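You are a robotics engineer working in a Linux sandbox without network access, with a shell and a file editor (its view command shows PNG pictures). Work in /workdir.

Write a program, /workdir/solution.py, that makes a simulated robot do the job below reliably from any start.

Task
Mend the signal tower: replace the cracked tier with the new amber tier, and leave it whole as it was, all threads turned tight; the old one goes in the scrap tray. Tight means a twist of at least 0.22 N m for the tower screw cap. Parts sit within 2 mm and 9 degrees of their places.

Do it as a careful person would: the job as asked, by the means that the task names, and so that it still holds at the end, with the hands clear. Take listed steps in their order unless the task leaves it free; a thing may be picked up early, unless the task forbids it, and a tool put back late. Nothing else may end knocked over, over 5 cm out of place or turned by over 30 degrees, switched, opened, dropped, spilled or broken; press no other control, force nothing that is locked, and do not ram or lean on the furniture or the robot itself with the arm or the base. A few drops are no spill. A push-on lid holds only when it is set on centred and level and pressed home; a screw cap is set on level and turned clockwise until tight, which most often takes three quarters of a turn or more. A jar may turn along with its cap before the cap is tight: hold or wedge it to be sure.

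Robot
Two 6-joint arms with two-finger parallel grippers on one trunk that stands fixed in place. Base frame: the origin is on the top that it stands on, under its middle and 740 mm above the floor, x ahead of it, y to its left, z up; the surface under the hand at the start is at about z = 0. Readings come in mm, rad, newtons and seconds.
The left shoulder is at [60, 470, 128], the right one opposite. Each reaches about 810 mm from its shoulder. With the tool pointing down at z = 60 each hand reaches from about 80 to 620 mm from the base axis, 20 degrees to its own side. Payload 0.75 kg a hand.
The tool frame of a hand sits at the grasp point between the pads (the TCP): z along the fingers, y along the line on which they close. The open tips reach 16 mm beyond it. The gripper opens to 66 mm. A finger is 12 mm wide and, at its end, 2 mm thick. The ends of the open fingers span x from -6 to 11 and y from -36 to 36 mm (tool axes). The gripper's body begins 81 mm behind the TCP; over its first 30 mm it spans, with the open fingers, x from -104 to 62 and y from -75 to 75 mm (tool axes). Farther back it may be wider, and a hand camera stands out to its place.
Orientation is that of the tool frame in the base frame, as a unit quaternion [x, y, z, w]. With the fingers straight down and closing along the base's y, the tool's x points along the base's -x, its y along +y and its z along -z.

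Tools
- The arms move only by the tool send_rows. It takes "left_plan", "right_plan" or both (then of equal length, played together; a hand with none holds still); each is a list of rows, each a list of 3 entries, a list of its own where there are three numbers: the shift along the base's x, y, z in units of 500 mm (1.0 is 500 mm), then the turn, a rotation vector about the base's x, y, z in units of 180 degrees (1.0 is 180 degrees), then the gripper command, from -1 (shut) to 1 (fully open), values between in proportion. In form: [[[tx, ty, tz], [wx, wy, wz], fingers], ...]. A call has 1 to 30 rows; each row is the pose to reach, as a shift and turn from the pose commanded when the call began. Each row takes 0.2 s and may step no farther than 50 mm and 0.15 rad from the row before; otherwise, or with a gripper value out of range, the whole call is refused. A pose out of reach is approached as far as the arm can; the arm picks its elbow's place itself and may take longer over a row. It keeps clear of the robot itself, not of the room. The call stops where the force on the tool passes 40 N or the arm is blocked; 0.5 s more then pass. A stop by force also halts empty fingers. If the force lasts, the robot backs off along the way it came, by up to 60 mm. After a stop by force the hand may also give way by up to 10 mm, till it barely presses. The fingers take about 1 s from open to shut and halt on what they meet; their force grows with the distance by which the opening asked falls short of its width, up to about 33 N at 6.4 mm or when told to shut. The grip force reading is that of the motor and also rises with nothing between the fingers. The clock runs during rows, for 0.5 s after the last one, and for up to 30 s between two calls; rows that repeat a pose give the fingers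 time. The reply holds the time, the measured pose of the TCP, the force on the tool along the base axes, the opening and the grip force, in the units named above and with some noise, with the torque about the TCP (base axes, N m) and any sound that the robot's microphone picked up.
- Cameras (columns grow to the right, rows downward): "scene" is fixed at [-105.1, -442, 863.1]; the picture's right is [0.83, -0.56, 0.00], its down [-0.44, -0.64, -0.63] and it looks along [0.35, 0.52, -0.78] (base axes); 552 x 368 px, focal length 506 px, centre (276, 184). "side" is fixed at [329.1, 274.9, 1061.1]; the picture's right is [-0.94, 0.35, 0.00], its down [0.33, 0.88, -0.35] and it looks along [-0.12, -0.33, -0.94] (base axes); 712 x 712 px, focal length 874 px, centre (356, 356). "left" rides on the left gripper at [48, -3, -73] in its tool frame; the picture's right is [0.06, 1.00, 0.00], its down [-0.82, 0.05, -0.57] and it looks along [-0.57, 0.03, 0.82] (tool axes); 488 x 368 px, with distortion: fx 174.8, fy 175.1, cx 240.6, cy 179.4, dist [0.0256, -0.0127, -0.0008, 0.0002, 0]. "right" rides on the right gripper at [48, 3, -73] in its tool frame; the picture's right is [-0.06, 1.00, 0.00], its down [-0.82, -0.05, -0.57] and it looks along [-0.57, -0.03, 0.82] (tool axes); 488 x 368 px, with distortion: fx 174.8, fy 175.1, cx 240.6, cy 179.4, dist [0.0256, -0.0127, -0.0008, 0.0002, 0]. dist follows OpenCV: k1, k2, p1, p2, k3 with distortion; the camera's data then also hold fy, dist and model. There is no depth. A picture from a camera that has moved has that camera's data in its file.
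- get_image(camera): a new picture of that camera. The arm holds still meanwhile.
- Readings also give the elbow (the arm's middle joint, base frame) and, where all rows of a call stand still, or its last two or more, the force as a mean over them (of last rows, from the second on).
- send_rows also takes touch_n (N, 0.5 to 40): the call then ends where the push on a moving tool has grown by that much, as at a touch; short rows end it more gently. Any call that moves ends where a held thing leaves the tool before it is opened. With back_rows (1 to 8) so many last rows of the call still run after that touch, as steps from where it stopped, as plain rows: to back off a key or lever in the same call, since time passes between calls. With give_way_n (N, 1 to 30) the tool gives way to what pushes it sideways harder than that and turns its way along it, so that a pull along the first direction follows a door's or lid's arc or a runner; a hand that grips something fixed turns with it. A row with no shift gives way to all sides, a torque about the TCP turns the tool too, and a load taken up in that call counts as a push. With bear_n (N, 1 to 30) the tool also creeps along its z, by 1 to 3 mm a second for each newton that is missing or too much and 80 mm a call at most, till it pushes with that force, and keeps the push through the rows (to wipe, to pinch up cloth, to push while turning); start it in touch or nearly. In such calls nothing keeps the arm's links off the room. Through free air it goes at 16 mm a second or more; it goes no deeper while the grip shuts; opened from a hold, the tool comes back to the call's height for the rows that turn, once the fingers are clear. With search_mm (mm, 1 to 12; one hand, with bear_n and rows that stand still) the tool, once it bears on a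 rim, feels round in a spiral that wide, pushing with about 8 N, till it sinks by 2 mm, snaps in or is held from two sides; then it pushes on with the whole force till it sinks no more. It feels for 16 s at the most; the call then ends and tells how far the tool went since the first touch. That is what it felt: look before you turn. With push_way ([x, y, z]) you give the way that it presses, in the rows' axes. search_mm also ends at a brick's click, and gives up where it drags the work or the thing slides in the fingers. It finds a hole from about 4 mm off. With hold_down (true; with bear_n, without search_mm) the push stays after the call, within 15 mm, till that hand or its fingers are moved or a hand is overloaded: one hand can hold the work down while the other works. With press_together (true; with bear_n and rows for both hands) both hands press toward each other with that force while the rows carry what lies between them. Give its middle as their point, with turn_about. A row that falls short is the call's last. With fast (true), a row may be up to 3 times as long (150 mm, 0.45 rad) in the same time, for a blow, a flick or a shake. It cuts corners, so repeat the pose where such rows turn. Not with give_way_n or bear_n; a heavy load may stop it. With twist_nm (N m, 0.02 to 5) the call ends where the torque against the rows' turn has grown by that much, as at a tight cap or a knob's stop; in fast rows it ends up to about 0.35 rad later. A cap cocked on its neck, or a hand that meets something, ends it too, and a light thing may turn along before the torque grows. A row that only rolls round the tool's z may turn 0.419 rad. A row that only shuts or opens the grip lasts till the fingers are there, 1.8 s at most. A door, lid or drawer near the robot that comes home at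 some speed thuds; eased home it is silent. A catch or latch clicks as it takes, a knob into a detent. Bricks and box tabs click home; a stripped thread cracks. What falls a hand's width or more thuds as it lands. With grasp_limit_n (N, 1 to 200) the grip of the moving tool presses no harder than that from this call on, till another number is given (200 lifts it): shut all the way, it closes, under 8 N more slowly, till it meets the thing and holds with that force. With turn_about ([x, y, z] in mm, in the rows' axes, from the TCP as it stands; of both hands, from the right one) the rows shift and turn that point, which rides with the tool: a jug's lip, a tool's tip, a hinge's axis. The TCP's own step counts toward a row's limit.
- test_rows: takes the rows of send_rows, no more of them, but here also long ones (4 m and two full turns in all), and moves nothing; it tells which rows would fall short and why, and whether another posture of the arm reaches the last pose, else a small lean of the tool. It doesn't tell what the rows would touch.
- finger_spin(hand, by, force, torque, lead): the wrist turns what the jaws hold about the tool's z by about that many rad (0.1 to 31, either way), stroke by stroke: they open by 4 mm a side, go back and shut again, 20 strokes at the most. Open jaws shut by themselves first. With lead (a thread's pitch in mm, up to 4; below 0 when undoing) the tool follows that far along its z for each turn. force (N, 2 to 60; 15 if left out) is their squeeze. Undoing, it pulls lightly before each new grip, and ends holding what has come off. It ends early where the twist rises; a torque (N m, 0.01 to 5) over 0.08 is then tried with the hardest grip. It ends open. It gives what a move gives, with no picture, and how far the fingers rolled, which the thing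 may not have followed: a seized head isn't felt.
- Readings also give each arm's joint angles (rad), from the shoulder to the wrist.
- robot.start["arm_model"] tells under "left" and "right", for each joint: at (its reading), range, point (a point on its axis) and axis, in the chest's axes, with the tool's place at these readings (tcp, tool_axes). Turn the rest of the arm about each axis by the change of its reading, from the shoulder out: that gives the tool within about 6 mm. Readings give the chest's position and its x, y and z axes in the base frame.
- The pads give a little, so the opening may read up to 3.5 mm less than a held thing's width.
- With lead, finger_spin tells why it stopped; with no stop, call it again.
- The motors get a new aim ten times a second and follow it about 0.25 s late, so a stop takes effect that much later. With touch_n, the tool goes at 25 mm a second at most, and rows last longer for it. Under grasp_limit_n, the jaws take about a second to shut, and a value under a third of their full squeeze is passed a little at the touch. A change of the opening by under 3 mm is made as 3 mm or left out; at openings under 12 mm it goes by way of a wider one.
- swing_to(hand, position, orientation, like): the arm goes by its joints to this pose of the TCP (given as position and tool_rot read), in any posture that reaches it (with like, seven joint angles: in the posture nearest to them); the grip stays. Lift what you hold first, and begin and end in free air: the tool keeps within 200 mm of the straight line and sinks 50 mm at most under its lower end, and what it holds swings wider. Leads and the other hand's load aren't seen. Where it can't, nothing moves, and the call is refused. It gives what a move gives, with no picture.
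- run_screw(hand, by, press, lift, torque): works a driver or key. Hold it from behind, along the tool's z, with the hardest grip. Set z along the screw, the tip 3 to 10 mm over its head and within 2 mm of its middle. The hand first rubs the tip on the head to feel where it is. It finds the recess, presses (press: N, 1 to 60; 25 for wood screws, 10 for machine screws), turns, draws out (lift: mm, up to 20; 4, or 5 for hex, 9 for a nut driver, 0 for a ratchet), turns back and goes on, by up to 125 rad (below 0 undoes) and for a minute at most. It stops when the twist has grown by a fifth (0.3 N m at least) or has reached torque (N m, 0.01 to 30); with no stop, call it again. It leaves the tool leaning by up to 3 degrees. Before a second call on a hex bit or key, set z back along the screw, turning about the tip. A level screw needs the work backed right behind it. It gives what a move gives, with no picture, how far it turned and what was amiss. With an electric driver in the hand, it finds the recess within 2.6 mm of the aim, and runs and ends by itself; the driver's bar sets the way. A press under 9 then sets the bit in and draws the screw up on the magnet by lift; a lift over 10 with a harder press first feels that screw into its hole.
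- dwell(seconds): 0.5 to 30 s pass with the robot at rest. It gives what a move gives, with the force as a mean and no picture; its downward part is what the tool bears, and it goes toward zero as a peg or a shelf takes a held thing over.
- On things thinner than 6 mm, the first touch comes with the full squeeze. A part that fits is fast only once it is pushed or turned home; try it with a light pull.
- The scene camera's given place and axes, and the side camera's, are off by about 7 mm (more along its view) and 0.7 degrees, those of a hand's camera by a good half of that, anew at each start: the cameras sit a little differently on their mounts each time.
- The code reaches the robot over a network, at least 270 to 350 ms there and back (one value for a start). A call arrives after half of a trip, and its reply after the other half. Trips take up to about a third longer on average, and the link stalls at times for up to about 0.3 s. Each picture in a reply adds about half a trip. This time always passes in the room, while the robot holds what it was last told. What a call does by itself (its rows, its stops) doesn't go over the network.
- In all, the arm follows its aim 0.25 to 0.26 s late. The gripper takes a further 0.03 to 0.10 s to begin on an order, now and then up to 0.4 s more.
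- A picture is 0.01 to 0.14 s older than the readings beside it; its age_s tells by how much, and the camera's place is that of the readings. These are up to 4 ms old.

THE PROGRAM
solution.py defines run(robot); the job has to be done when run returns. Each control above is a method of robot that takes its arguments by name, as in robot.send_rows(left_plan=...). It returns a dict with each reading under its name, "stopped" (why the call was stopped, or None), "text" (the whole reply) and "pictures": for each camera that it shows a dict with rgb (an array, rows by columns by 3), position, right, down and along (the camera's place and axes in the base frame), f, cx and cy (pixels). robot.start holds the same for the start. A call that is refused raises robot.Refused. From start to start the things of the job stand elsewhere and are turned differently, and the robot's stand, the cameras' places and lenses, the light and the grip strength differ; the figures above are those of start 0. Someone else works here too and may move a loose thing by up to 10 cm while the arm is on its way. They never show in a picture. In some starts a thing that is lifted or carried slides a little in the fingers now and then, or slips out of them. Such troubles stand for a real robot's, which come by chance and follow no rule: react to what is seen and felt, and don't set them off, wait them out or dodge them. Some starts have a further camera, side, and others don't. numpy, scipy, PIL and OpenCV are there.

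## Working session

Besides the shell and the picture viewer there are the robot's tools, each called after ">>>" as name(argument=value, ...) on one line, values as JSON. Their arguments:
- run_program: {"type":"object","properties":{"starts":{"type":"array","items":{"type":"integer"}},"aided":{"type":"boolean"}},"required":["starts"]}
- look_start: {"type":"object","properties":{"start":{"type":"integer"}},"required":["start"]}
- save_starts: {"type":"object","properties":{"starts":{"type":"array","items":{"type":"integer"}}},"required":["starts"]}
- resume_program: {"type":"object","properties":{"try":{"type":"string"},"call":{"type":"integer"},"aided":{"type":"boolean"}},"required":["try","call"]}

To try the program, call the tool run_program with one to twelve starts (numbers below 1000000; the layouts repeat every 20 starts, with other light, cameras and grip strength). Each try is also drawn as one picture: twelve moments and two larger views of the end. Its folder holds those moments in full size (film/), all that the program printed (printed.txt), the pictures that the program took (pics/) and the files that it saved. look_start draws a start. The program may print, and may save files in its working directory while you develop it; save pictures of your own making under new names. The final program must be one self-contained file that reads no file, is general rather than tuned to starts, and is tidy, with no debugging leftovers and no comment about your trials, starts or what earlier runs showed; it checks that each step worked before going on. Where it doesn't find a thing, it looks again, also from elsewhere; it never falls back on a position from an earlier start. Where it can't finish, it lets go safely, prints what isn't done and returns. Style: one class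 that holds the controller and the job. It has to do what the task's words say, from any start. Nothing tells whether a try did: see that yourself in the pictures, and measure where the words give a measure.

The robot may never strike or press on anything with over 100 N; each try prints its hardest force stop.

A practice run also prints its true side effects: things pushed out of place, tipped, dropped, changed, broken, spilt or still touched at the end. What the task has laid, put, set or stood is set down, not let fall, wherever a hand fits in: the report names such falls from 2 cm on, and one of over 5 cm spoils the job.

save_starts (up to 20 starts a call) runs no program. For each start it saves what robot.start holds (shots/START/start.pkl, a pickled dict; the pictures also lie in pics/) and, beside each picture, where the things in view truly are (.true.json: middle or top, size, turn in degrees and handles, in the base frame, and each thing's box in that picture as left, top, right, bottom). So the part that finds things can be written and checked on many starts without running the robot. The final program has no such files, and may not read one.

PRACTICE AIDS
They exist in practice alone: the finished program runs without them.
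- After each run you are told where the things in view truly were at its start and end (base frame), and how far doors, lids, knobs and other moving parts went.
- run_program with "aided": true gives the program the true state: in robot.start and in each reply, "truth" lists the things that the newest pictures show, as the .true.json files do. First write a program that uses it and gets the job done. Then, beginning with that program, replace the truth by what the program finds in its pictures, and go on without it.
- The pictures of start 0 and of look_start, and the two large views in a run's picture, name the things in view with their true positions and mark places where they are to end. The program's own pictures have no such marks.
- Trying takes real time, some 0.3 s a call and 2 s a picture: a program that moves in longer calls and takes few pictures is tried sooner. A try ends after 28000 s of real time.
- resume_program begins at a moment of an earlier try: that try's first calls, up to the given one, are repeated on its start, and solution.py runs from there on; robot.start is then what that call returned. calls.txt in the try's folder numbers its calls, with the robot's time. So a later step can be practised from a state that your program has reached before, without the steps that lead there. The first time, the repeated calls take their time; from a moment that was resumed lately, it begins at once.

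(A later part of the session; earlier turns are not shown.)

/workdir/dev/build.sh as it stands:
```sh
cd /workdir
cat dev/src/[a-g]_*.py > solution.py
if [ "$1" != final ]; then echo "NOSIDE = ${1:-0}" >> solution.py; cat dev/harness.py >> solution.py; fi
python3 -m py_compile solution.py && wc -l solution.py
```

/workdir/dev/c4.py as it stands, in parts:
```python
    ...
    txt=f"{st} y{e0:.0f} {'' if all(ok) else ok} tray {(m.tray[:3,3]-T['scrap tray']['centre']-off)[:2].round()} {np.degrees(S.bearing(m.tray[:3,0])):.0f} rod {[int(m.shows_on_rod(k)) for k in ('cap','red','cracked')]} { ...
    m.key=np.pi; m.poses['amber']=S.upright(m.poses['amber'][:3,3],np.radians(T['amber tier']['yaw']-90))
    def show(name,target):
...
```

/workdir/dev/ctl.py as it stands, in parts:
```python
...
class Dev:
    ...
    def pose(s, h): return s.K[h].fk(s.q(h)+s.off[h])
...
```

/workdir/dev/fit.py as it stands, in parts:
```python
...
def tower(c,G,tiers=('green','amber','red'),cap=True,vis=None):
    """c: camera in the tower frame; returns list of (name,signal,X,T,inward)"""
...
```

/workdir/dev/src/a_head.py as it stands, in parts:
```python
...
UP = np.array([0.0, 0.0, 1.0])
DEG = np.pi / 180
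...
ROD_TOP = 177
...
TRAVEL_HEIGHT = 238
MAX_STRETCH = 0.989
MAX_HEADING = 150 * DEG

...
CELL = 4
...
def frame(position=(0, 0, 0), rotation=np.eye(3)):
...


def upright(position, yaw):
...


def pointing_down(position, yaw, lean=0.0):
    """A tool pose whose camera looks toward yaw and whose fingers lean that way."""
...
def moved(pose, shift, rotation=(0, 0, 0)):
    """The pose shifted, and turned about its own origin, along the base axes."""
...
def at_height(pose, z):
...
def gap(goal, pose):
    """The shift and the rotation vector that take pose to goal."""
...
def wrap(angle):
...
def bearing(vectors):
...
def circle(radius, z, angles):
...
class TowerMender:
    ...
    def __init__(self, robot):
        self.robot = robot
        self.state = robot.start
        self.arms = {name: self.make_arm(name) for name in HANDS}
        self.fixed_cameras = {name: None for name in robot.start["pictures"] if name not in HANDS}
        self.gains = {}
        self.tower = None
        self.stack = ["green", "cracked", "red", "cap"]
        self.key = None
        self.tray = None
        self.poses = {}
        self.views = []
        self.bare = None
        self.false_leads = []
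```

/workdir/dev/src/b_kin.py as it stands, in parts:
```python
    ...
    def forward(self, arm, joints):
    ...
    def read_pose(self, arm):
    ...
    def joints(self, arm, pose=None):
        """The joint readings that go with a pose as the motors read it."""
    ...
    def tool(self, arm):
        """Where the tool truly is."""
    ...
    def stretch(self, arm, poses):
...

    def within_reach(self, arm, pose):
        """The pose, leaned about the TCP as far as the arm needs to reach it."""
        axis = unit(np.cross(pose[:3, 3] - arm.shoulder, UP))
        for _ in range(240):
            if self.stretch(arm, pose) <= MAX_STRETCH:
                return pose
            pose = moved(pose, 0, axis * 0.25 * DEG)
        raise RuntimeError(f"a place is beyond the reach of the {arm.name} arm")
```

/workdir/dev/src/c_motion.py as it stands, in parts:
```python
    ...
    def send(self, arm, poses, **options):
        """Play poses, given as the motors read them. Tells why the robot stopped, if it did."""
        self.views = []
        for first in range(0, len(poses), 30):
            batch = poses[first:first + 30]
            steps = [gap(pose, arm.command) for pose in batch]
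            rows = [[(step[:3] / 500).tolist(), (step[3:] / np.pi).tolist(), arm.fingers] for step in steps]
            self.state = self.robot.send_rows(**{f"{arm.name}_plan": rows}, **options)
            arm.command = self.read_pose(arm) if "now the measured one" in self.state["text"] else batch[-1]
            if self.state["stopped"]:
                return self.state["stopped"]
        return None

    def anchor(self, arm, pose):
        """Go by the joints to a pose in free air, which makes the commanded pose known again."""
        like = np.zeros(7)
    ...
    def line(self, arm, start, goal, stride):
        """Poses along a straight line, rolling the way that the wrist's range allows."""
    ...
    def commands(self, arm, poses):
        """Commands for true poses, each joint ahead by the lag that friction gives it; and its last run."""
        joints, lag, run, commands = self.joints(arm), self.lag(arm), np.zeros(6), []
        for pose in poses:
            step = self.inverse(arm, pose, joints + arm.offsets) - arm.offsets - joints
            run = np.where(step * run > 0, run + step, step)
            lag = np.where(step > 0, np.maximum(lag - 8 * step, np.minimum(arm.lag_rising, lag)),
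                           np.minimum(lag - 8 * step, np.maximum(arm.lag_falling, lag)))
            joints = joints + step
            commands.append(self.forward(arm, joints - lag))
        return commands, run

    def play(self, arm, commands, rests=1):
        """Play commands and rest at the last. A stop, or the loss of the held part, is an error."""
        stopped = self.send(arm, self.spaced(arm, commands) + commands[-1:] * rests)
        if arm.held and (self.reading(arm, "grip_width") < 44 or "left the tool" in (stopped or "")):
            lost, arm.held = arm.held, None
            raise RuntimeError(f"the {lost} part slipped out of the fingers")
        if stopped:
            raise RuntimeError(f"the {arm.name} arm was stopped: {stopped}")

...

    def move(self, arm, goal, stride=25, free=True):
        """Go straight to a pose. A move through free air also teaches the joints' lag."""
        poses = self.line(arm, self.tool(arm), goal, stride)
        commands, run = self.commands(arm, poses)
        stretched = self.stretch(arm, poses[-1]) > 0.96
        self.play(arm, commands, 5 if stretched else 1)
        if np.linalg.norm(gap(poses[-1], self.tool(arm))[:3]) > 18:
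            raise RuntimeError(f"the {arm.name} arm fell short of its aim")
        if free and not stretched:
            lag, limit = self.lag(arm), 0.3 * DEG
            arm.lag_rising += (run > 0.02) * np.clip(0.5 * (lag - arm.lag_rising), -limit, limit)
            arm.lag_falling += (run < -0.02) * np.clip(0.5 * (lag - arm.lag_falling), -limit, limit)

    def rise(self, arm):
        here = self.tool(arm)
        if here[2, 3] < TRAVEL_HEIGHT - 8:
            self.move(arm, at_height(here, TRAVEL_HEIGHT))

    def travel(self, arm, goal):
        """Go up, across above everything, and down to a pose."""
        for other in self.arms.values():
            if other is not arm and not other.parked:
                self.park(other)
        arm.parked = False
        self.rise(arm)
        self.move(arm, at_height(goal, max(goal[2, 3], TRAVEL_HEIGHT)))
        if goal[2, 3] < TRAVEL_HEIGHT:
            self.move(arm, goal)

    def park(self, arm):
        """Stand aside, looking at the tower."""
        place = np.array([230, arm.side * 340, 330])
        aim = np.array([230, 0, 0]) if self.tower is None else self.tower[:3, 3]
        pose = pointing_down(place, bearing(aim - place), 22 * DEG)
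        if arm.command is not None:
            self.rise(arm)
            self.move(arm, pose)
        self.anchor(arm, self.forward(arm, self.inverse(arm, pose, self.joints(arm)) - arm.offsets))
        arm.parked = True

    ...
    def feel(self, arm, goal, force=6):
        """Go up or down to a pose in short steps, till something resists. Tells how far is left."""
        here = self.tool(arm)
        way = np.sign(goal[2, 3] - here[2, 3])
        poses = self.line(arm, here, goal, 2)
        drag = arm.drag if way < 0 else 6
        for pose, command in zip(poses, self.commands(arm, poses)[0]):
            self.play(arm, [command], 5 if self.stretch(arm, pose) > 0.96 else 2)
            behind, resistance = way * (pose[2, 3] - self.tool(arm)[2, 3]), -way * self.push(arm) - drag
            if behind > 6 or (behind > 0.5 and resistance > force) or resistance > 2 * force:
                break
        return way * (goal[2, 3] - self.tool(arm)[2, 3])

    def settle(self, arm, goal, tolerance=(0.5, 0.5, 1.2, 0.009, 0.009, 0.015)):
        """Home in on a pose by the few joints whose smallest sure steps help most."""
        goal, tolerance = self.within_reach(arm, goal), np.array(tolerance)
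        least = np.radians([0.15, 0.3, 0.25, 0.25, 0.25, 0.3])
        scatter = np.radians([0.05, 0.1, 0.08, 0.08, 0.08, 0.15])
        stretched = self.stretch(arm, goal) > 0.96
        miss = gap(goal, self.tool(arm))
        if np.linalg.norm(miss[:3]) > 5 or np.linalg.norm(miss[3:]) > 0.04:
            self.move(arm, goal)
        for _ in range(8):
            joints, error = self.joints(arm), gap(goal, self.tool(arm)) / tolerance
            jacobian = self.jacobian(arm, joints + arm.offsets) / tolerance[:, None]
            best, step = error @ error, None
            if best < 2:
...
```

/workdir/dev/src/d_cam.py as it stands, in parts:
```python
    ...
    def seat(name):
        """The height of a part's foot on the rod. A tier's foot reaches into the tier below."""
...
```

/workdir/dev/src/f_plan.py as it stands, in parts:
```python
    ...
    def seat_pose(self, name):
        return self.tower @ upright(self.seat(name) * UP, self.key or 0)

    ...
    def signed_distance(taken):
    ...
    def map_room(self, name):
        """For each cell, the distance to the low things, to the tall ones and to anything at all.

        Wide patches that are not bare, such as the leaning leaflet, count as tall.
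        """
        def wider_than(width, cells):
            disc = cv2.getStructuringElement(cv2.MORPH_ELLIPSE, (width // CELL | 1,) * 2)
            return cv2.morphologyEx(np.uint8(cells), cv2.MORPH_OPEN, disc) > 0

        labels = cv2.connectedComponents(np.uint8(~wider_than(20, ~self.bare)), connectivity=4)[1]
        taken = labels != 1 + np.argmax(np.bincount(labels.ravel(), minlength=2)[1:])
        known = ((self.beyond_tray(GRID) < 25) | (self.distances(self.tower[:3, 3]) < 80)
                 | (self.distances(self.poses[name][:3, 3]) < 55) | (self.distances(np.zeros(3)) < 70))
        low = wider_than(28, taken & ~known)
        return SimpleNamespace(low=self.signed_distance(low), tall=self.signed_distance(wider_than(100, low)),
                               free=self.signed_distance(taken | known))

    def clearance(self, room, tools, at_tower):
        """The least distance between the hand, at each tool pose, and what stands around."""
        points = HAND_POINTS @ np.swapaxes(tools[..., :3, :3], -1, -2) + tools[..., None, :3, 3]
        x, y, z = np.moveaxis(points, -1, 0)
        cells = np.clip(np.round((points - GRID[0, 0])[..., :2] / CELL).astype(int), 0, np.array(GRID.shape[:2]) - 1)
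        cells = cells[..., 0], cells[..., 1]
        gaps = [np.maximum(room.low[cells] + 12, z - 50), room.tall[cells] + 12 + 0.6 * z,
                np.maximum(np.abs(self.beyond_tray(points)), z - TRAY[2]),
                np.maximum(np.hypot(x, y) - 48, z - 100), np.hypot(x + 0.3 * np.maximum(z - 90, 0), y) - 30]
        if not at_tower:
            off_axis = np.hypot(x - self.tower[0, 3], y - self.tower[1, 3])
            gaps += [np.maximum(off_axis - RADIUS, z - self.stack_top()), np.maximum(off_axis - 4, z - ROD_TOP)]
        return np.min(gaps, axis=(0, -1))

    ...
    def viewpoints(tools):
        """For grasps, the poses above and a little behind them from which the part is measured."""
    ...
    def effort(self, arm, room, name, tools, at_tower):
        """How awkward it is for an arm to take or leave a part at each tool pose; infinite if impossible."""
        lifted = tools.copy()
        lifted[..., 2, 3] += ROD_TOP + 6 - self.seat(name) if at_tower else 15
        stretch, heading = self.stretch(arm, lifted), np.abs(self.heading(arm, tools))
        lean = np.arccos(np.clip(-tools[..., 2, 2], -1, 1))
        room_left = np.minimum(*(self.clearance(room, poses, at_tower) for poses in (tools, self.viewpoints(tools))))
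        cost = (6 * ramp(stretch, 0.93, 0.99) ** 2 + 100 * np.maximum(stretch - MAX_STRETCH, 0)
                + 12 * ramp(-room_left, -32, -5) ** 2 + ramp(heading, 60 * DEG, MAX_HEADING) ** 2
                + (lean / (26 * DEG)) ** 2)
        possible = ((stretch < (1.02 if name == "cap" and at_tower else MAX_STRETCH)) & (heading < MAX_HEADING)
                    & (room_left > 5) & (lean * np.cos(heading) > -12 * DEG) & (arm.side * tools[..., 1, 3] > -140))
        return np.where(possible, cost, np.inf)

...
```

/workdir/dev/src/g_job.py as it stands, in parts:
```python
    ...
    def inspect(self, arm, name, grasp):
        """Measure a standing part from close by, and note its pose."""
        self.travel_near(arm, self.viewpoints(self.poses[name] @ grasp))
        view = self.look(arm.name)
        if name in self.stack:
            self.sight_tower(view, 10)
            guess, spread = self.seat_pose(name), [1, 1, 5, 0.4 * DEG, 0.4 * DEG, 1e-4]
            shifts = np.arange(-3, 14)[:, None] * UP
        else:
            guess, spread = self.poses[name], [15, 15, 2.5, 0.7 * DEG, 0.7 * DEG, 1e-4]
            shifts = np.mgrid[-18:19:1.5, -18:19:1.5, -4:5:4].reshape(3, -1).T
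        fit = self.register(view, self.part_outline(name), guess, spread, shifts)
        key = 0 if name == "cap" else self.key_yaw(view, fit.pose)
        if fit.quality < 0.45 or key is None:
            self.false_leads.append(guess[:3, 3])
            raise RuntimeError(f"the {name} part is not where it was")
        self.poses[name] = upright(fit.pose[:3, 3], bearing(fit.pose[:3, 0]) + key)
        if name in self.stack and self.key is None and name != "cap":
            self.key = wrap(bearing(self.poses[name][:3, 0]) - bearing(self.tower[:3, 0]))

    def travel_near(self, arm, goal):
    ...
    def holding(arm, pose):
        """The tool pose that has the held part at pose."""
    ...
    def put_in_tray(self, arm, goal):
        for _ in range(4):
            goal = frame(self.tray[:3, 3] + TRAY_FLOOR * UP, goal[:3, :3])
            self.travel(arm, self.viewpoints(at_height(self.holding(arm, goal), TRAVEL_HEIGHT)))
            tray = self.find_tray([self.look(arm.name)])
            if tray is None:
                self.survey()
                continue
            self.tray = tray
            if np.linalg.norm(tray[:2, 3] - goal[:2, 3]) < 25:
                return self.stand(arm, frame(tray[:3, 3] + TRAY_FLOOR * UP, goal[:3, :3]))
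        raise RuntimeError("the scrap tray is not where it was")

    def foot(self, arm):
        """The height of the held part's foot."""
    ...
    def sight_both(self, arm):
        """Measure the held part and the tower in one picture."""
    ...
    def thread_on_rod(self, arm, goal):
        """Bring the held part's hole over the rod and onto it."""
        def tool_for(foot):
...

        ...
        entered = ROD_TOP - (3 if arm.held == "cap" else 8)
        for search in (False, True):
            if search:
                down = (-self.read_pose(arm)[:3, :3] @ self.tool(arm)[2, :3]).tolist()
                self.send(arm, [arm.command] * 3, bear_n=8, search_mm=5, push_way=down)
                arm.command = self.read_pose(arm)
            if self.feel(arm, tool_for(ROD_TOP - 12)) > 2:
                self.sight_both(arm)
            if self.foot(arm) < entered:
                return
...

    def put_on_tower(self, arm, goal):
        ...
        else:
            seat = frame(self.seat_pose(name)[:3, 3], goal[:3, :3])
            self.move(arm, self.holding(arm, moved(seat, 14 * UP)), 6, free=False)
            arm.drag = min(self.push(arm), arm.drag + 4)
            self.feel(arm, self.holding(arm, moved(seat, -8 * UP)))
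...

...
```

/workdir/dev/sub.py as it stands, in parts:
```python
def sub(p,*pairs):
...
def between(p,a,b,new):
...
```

View /workdir/dev/a.png

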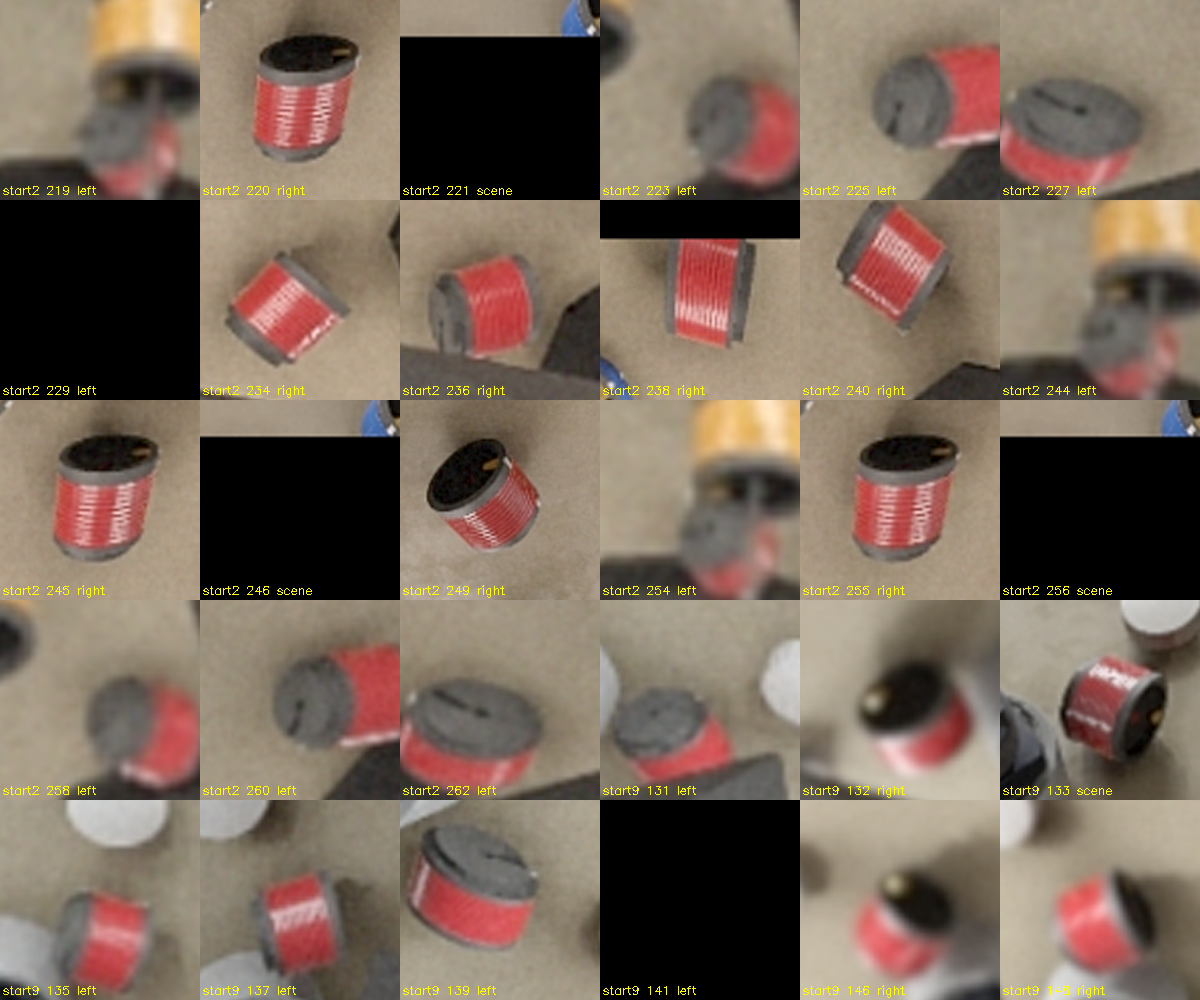

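```bash
cd /workdir && cat dev/sub.py && PYTHONPATH=dev python3 - <<'EOF'
from sub import *
sub('dev/src/a_head.py',
 ("MAX_STRETCH = 0.989\n", "EASY_STRETCH = 0.96\nMAX_STRETCH = 0.989\n"),
 ("        self.key = None\n", ""))
sub('dev/src/b_kin.py',
 ("def within_reach(self, arm, pose):", "def within_reach(self, arm, pose, limit=MAX_STRETCH):"),
 ("if self.stretch(arm, pose) <= MAX_STRETCH:", "if self.stretch(arm, pose) <= limit:"))
sub('dev/src/c_motion.py',
 ("""            if self.state["stopped"]:
                return self.state["stopped"]
""", """            if self.state["stopped"]:
                return self.state["stopped"]
            if "out of reach" in self.state["text"]:
                self.anchor(arm, self.forward(arm, self.joints(arm) - (arm.lag_rising + arm.lag_falling) / 2))
                return "a pose is out of reach"
"""),
 ("""        joints, lag, run, commands = self.joints(arm), self.lag(arm), np.zeros(6), []
""", """        joints, run, commands = self.joints(arm), np.zeros(6), []
        lag = np.clip(self.lag(arm), arm.lag_rising - 0.7 * DEG, arm.lag_falling + 0.7 * DEG)
"""),
 ("""            lost, arm.held = arm.held, None
""", """            lost, arm.held = arm.held, None
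            self.poses[lost] = upright(self.tool(arm)[:3, 3] * [1, 1, 0], 0)
"""))
between('dev/src/c_motion.py', "    def move(self", "    def park(self", '''    def move(self, arm, goal, stride=25, free=True):
        """Go straight to a pose. A move through free air also teaches the joints' lag."""
        for _ in range(3):
            poses = self.line(arm, self.tool(arm), goal, stride)
            commands, run = self.commands(arm, poses)
            stretched = self.stretch(arm, poses[-1]) > EASY_STRETCH + 0.001
            self.play(arm, commands, 5 if stretched else 1)
            if np.linalg.norm(gap(poses[-1], self.tool(arm))[:3]) < 12:
                break
        else:
            raise RuntimeError(f"the {arm.name} arm fell short of its aim")
        if free and not stretched:
            lag, limit = self.lag(arm), 0.3 * DEG
            arm.lag_rising += (run > 0.02) * np.clip(0.5 * (lag - arm.lag_rising), -limit, limit)
            arm.lag_falling += (run < -0.02) * np.clip(0.5 * (lag - arm.lag_falling), -limit, limit)

    def aloft(self, arm, pose):
        """The pose at the height for travelling, leaned so that the arm need not stretch."""
        return self.within_reach(arm, at_height(pose, max(pose[2, 3], TRAVEL_HEIGHT)), EASY_STRETCH)

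    def rise(self, arm):
        if self.tool(arm)[2, 3] < TRAVEL_HEIGHT - 8:
            self.move(arm, self.aloft(arm, self.tool(arm)))

    def travel(self, arm, goal):
        """Go up, across above everything, and down to a pose."""
        for other in self.arms.values():
            if other is not arm and not other.parked:
                self.park(other)
        arm.parked = False
        self.rise(arm)
        above = self.aloft(arm, goal)
        self.move(arm, above)
        if not np.allclose(above, goal):
            self.move(arm, goal)

''')
sub('dev/src/c_motion.py',
 ("5 if self.stretch(arm, pose) > 0.96 else 2", "5 if self.stretch(arm, pose) > EASY_STRETCH else 2"),
 ("stretched = self.stretch(arm, goal) > 0.96", "stretched = self.stretch(arm, goal) > EASY_STRETCH"))
sub('dev/src/f_plan.py',
 ("upright(self.seat(name) * UP, self.key or 0)", "frame(self.seat(name) * UP)"),
 ("""        Wide patches that are not bare, such as the leaning leaflet, count as tall.
""", """        A wide patch that is not bare is taken for a slope that rises away from the robot, as the
        leaflet does, and is mapped for every 10 mm of height.
"""),
 ("""        return SimpleNamespace(low=self.signed_distance(low), tall=self.signed_distance(wider_than(100, low)),
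                               free=self.signed_distance(taken | known))
""", """        wide, tall = np.uint8(wider_than(100, low)), []
        for z in range(0, 280, 10):
            shifted = [cv2.warpAffine(wide, np.array([[1, 0, dy], [0, 1, dx]]), wide.shape[::-1])
                       for dx, dy, _ in circle(0.7 * z / CELL, 0, [-0.35, 0, 0.35])]
            tall.append(self.signed_distance(np.any(shifted, axis=0) & (wide > 0)))
        return SimpleNamespace(low=self.signed_distance(low), tall=np.array(tall),
                               free=self.signed_distance(taken | known))
"""),
 ("""        cells = cells[..., 0], cells[..., 1]
        gaps = [np.maximum(room.low[cells] + 12, z - 50), room.tall[cells] + 12 + 0.6 * z,
""", """        cells = cells[..., 0], cells[..., 1]
        layers = np.clip(z // 10, 0, len(room.tall) - 1).astype(int)
        gaps = [np.maximum(room.low[cells] + 12, z - 50), room.tall[(layers, *cells)] + 12,
"""))
sub('dev/src/g_job.py',
 ("""        if name in self.stack and self.key is None and name != "cap":
            self.key = wrap(bearing(self.poses[name][:3, 0]) - bearing(self.tower[:3, 0]))
""", ""),
 ("""            self.travel(arm, self.viewpoints(at_height(self.holding(arm, goal), TRAVEL_HEIGHT)))
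""", """            yaw = bearing(self.holding(arm, goal)[:3, 1]) - np.pi / 2
            self.travel(arm, self.aloft(arm, pointing_down(goal[:3, 3] + circle(-60, 280, yaw), yaw)))
"""),
 ("""        for search in (False, True):
            if search:
                down = (-self.read_pose(arm)[:3, :3] @ self.tool(arm)[2, :3]).tolist()
                self.send(arm, [arm.command] * 3, bear_n=8, search_mm=5, push_way=down)
                arm.command = self.read_pose(arm)
            if self.feel(arm, tool_for(ROD_TOP - 12)) > 2:
                self.sight_both(arm)
""", """        for search in (False, True):
            if search:
                down = (-self.read_pose(arm)[:3, :3] @ self.tool(arm)[2, :3]).tolist()
                self.send(arm, [arm.command] * 3, bear_n=8, search_mm=5, push_way=down)
                arm.command = self.read_pose(arm)
            if self.foot(arm) < entered or self.feel(arm, tool_for(ROD_TOP - 12)) > 2:
                self.sight_both(arm)
"""),
 ("""            self.move(arm, self.holding(arm, moved(seat, 14 * UP)), 6, free=False)
""", """            self.move(arm, self.holding(arm, moved(seat, 12 * UP)), 6, free=False)
"""))
EOF
sed -i 's/m.key=np.pi; //' dev/c4.py; grep -n "self.key\b" dev/src/*.py; bash dev/build.sh 1
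```

```text
def sub(p,*pairs):
    p='/workdir/dev/src/'+p if '/' not in p else p
    s=open(p).read()
    for a,b in pairs:
        assert s.count(a)==1,(p,a,s.count(a))
        s=s.replace(a,b)
    open(p,'w').write(s)
def between(p,a,b,new):
    p='/workdir/dev/src/'+p if '/' not in p else p
    s=open(p).read(); i=s.index(a); j=s.index(b,i+1) if b else len(s)
    open(p,'w').write(s[:i]+new+s[j:])
1451 solution.py
```

```bash
cd /workdir && PYTHONPATH=dev python3 - <<'EOF'
from sub import *
sub('g_job.py',
 ("self.travel(arm, self.aloft(arm, pointing_down(goal[:3, 3] + circle(-60, 280, yaw), yaw)))",
  "self.travel(arm, self.aloft(arm, self.viewpoints(pointing_down(goal[:3, 3] + TRAVEL_HEIGHT * UP, yaw))))"))
sub('f_plan.py',
 ("""        possible = ((stretch < (1.02 if name == "cap" and at_tower else MAX_STRETCH)) & (heading < MAX_HEADING)
                    & (room_left > 5) & (lean * np.cos(heading) > -12 * DEG) & (arm.side * tools[..., 1, 3] > -140))
""", """        limit = (1.02 if name == "cap" else MAX_STRETCH) if at_tower else EASY_STRETCH
        possible = ((0.42 < stretch) & (stretch < limit) & (heading < MAX_HEADING) & (room_left > 5)
                    & (lean * np.cos(heading) > -12 * DEG) & (arm.side * tools[..., 1, 3] > -140))
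"""))
EOF
time python3 dev/c4.py 1
```

```text
Traceback (most recent call last):
  File "/workdir/dev/c4.py", line 33, in <module>
    r=m.map_room(name); im=np.dstack([(r.low>0)*200,(r.free>0)*200,(r.tall>0)*(r.low>0)*200+(r.tall<=0)*255]).astype(np.uint8)[::-1,::-1]; ims.append(im)
                           ~~~~~~~~~^^^^^^^^^^^^^^^^^^^^^^^^^^^^^^^^^^^^^^^^^^^^^^^^^^^^^^^^^^^^^^^^^^^^^^^^^
ValueError: all the input array dimensions except for the concatenation axis must match exactly, but along dimension 0, the array at index 0 has size 201 and the array at index 2 has size 28

real	0m7.081s
user	0m7.042s
sys	0m0.593s
```

```bash
cd /workdir && sed -i 's/(r.tall>0)\*(r.low>0)\*200+(r.tall<=0)\*255/(r.tall[0]>0)*(r.low>0)*200+(r.tall<=0).sum(0)*9/' dev/c4.py && time python3 dev/c4.py 1
```

```text
100 y0  tray [-3. -5.] 96 rod [1, 1, 1] table  | cap r h-54>-55 l0 [160, -200] | red r h-54>-34 l0 [380, -100] | cra l h-3>49 l12 | amb r h130>-98 l12 | red r h-34>-54 l0 | cap r h-55>-54 l0 8s
101 y0  tray [-1. -6.] 96 rod [1, 1, 1] table  | cap r h-51>-45 l0 [180, -260] | red r h-51>-27 l0 [360, -200] | cra l h-1>75 l24 | amb r h46>130 l0 | red r h-27>-51 l0 | cap r h-45>-51 l0 8s
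102 y0  tray [-3. -6.] 96 rod [1, 1, 1] table  | cap r h-30>-11 l0 [280, -140] | red r h-45>-2 l0 [460, -220] | cra l h3>59 l12 | amb r h70>-58 l12 | red r h-2>-45 l0 | cap r h-11>-45 l0 9s
103 y0  tray [-6. -7.] 96 rod [1, 1, 1] table  | cap r h-51>-50 l0 [100, -240] | red r h-51>-14 l0 [340, -200] | cra l h8>66 l12 | amb r h-5>45 l0 | red r h-14>-51 l0 | cap r h-50>-51 l0 8s
104 y0  tray [ 4. -6.] 96 rod [1, 1, 1] table  | cap r h-54>-44 l0 [280, -260] | red r h-39>-59 l0 [200, 20] | cra l h6>48 l36 | amb r h-78>77 l0 | red r h-59>-39 l0 | cap r h-44>-54 l0 8s
105 y0  tray [ 6. -8.] 96 rod [1, 1, 1] table  | cap l h-46>-36 l0 [180, 160] | red l h-31>-32 l0 [180, 280] | cra l h59>22 l0 | amb l h-43>51 l0 | red l h-32>-31 l0 | cap l h-36>59 l0 9s
106 y0  tray [ 3. -6.] 96 rod [1, 1, 1] table  | cap r h-33>-12 l0 [400, -160] | red r h-33>-51 l0 [140, 60] | cra l h-8>64 l24 | amb r h15>24 l0 | red r h-51>-33 l0 | cap r h-12>-48 l0 9s
107 y0  tray [ 1. -3.] 96 rod [1, 1, 1] table  | cap l h-37>-24 l0 [100, 220] | red l h-37>-26 l0 [160, -60] | cra l h-37>24 l0 | amb l h69>-94 l0 | red l h-26>-37 l0 | cap l h-54>-37 l0 8s
108 y0  tray [-3. -8.] 96 rod [1, 1, 1] table  | cap r h-46>-28 l0 [340, -20] | red r h-1>7 l0 [180, -180] | cra l h-59>46 l0 | amb r h-84>103 l0 | red r h-38>-46 l0 | cap r h-58>-46 l0 8s
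109 y0  tray [ 6. -5.] 96 rod [1, 1, 1] table  | cap l h-59>-27 l0 [160, -20] | red l h1>-8 l12 [200, 120] | cra l h1>46 l12 | amb r h149>-31 l12 | red l h-8>1 l12 | cap l h-57>-59 l0 8s
110 y0  tray [ -4. -10.] 96 rod [1, 1, 1] table  | cap r h-7>11 l0 [280, -20] | red r h-52>-29 l0 [260, -140] | cra l h9>69 l12 | amb r h36>39 l0 | red r h-29>-52 l0 | cap r h11>-52 l0 9s
111 y0  tray [-1. -6.] 96 rod [1, 1, 1] table  | cap r h-46>-52 l0 [100, -200] | red r h-1>22 l0 [340, -100] | cra l h4>59 l12 | amb r h-75>76 l0 | red r h22>-1 l0 | cap r h-52>-46 l0 9s
112 y0  tray [ 2. -6.] 96 rod [1, 1, 1] table  | cap r h12>-5 l0 [120, -120] | red r h-33>-51 l0 [140, 60] | cra l h-8>64 l24 | amb r h-33>56 l12 | red r h-51>-33 l0 | cap r h-5>-48 l0 9s
113 y0  tray [ 3. -9.] 96 rod [1, 1, 1] table  | cap r h-51>-35 l0 [220, -280] | red r h-36>-50 l0 [100, -240] | cra l h-2>74 l24 | amb r h-142>3 l12 | red r h-50>-36 l0 | cap r h-50>-51 l0 9s
114 y6  tray [ 6. -4.] 90 rod [1, 1, 1] table  | cap l h-47>-29 l0 [160, 80] | red l h-47>-42 l0 [200, 200] | cra l h58>30 l0 | amb l h-71>-63 l12 | red l h-42>-47 l0 | cap l h-29>58 l0 9s
115 y0  tray [ 5. -8.] 96 rod [1, 1, 1] table  | cap l h-54>-27 l0 [140, 100] | red r h10>-5 l12 [120, -140] | cra l h-10>37 l12 | amb r h141>8 l12 | red r h-5>10 l12 | cap l h-27>-39 l0 9s
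116 y0  tray [ 4. -9.] 90 rod [1, 1, 1] table  | cap r h-54>-46 l0 [200, -220] | red r h6>-8 l0 [100, -160] | cra l h-2>44 l12 | amb r h-39>-76 l0 | red r h-8>6 l0 | cap r h-46>-54 l0 9s
117 y0  tray [-2. -8.] 96 rod [1, 1, 1] table  | cap l h46>31 l0 [320, 0] | red l h16>-5 l0 [320, 100] | cra l h-59>41 l0 | amb r h67>6 l12 | red l h-5>16 l0 | cap l h31>-59 l0 9s
118 y0  tray [-1. -5.] 96 rod [1, 1, 1] table  | cap r h-54>-46 l0 [200, -220] | red r h-54>-40 l0 [380, -20] | cra l h-3>49 l12 | amb r h-78>86 l0 | red r h-40>-54 l0 | cap r h-46>-54 l0 9s
119 y0  tray [ 6. -3.] 96 rod [1, 1, 1] table  | cap r h-28>-3 l0 [300, -200] | red r h-28>-13 l0 [320, -60] | cra l h4>80 l24 | amb r h-89>87 l0 | red r h-13>-28 l0 | cap r h-3>-58 l0 9s
real	2m55.060s
user	2m50.030s
sys	0m13.003s
```

View /workdir/dev/a.png

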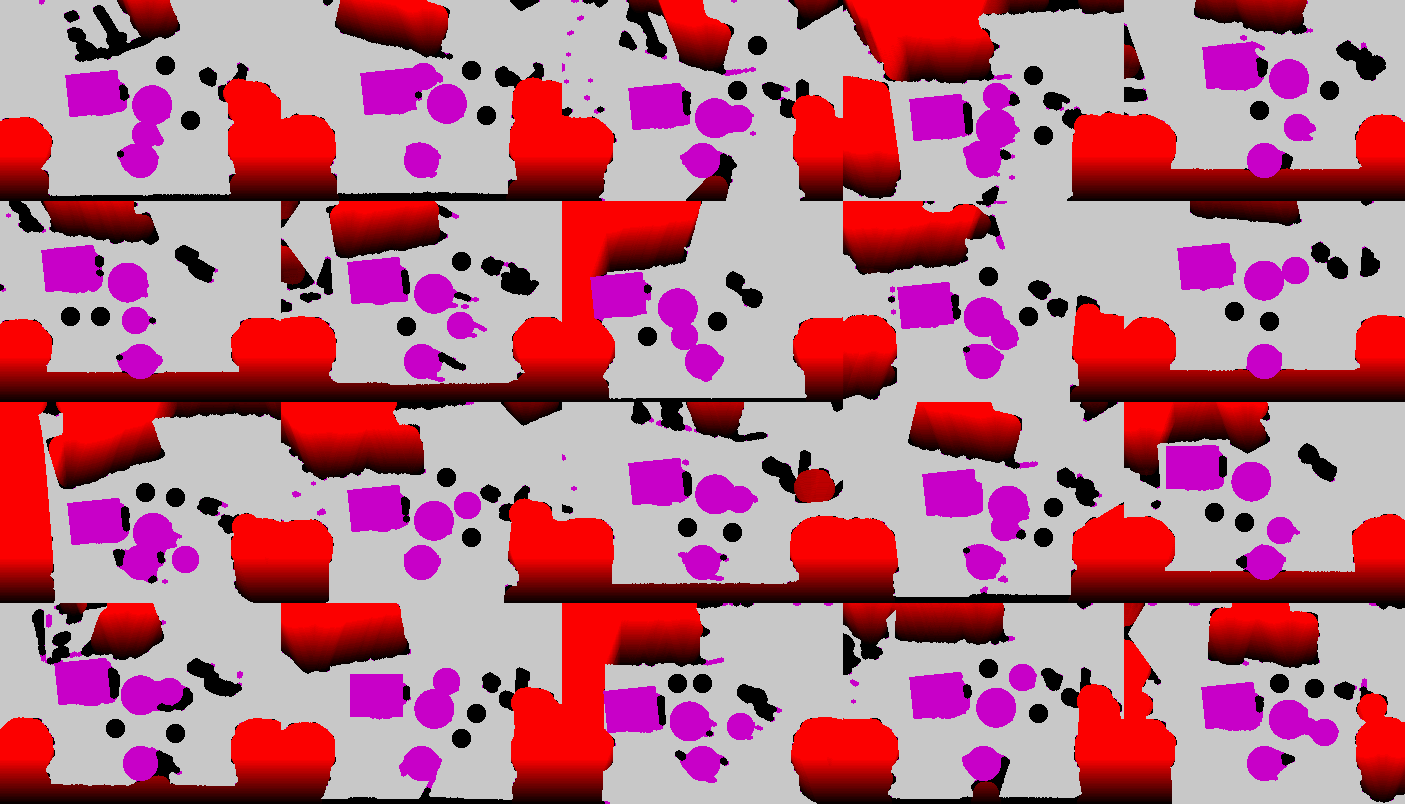

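```bash
cd /workdir && PYTHONPATH=dev python3 - <<'EOF'
from sub import *
sub('f_plan.py',
 ("wide, tall = np.uint8(wider_than(100, low)), []",
  "wide, tall = np.uint8(wider_than(100, low) | wider_than(180, ~wider_than(100, ~low))), []"))
EOF
bash dev/build.sh 0
```

```text
1452 solution.py
```

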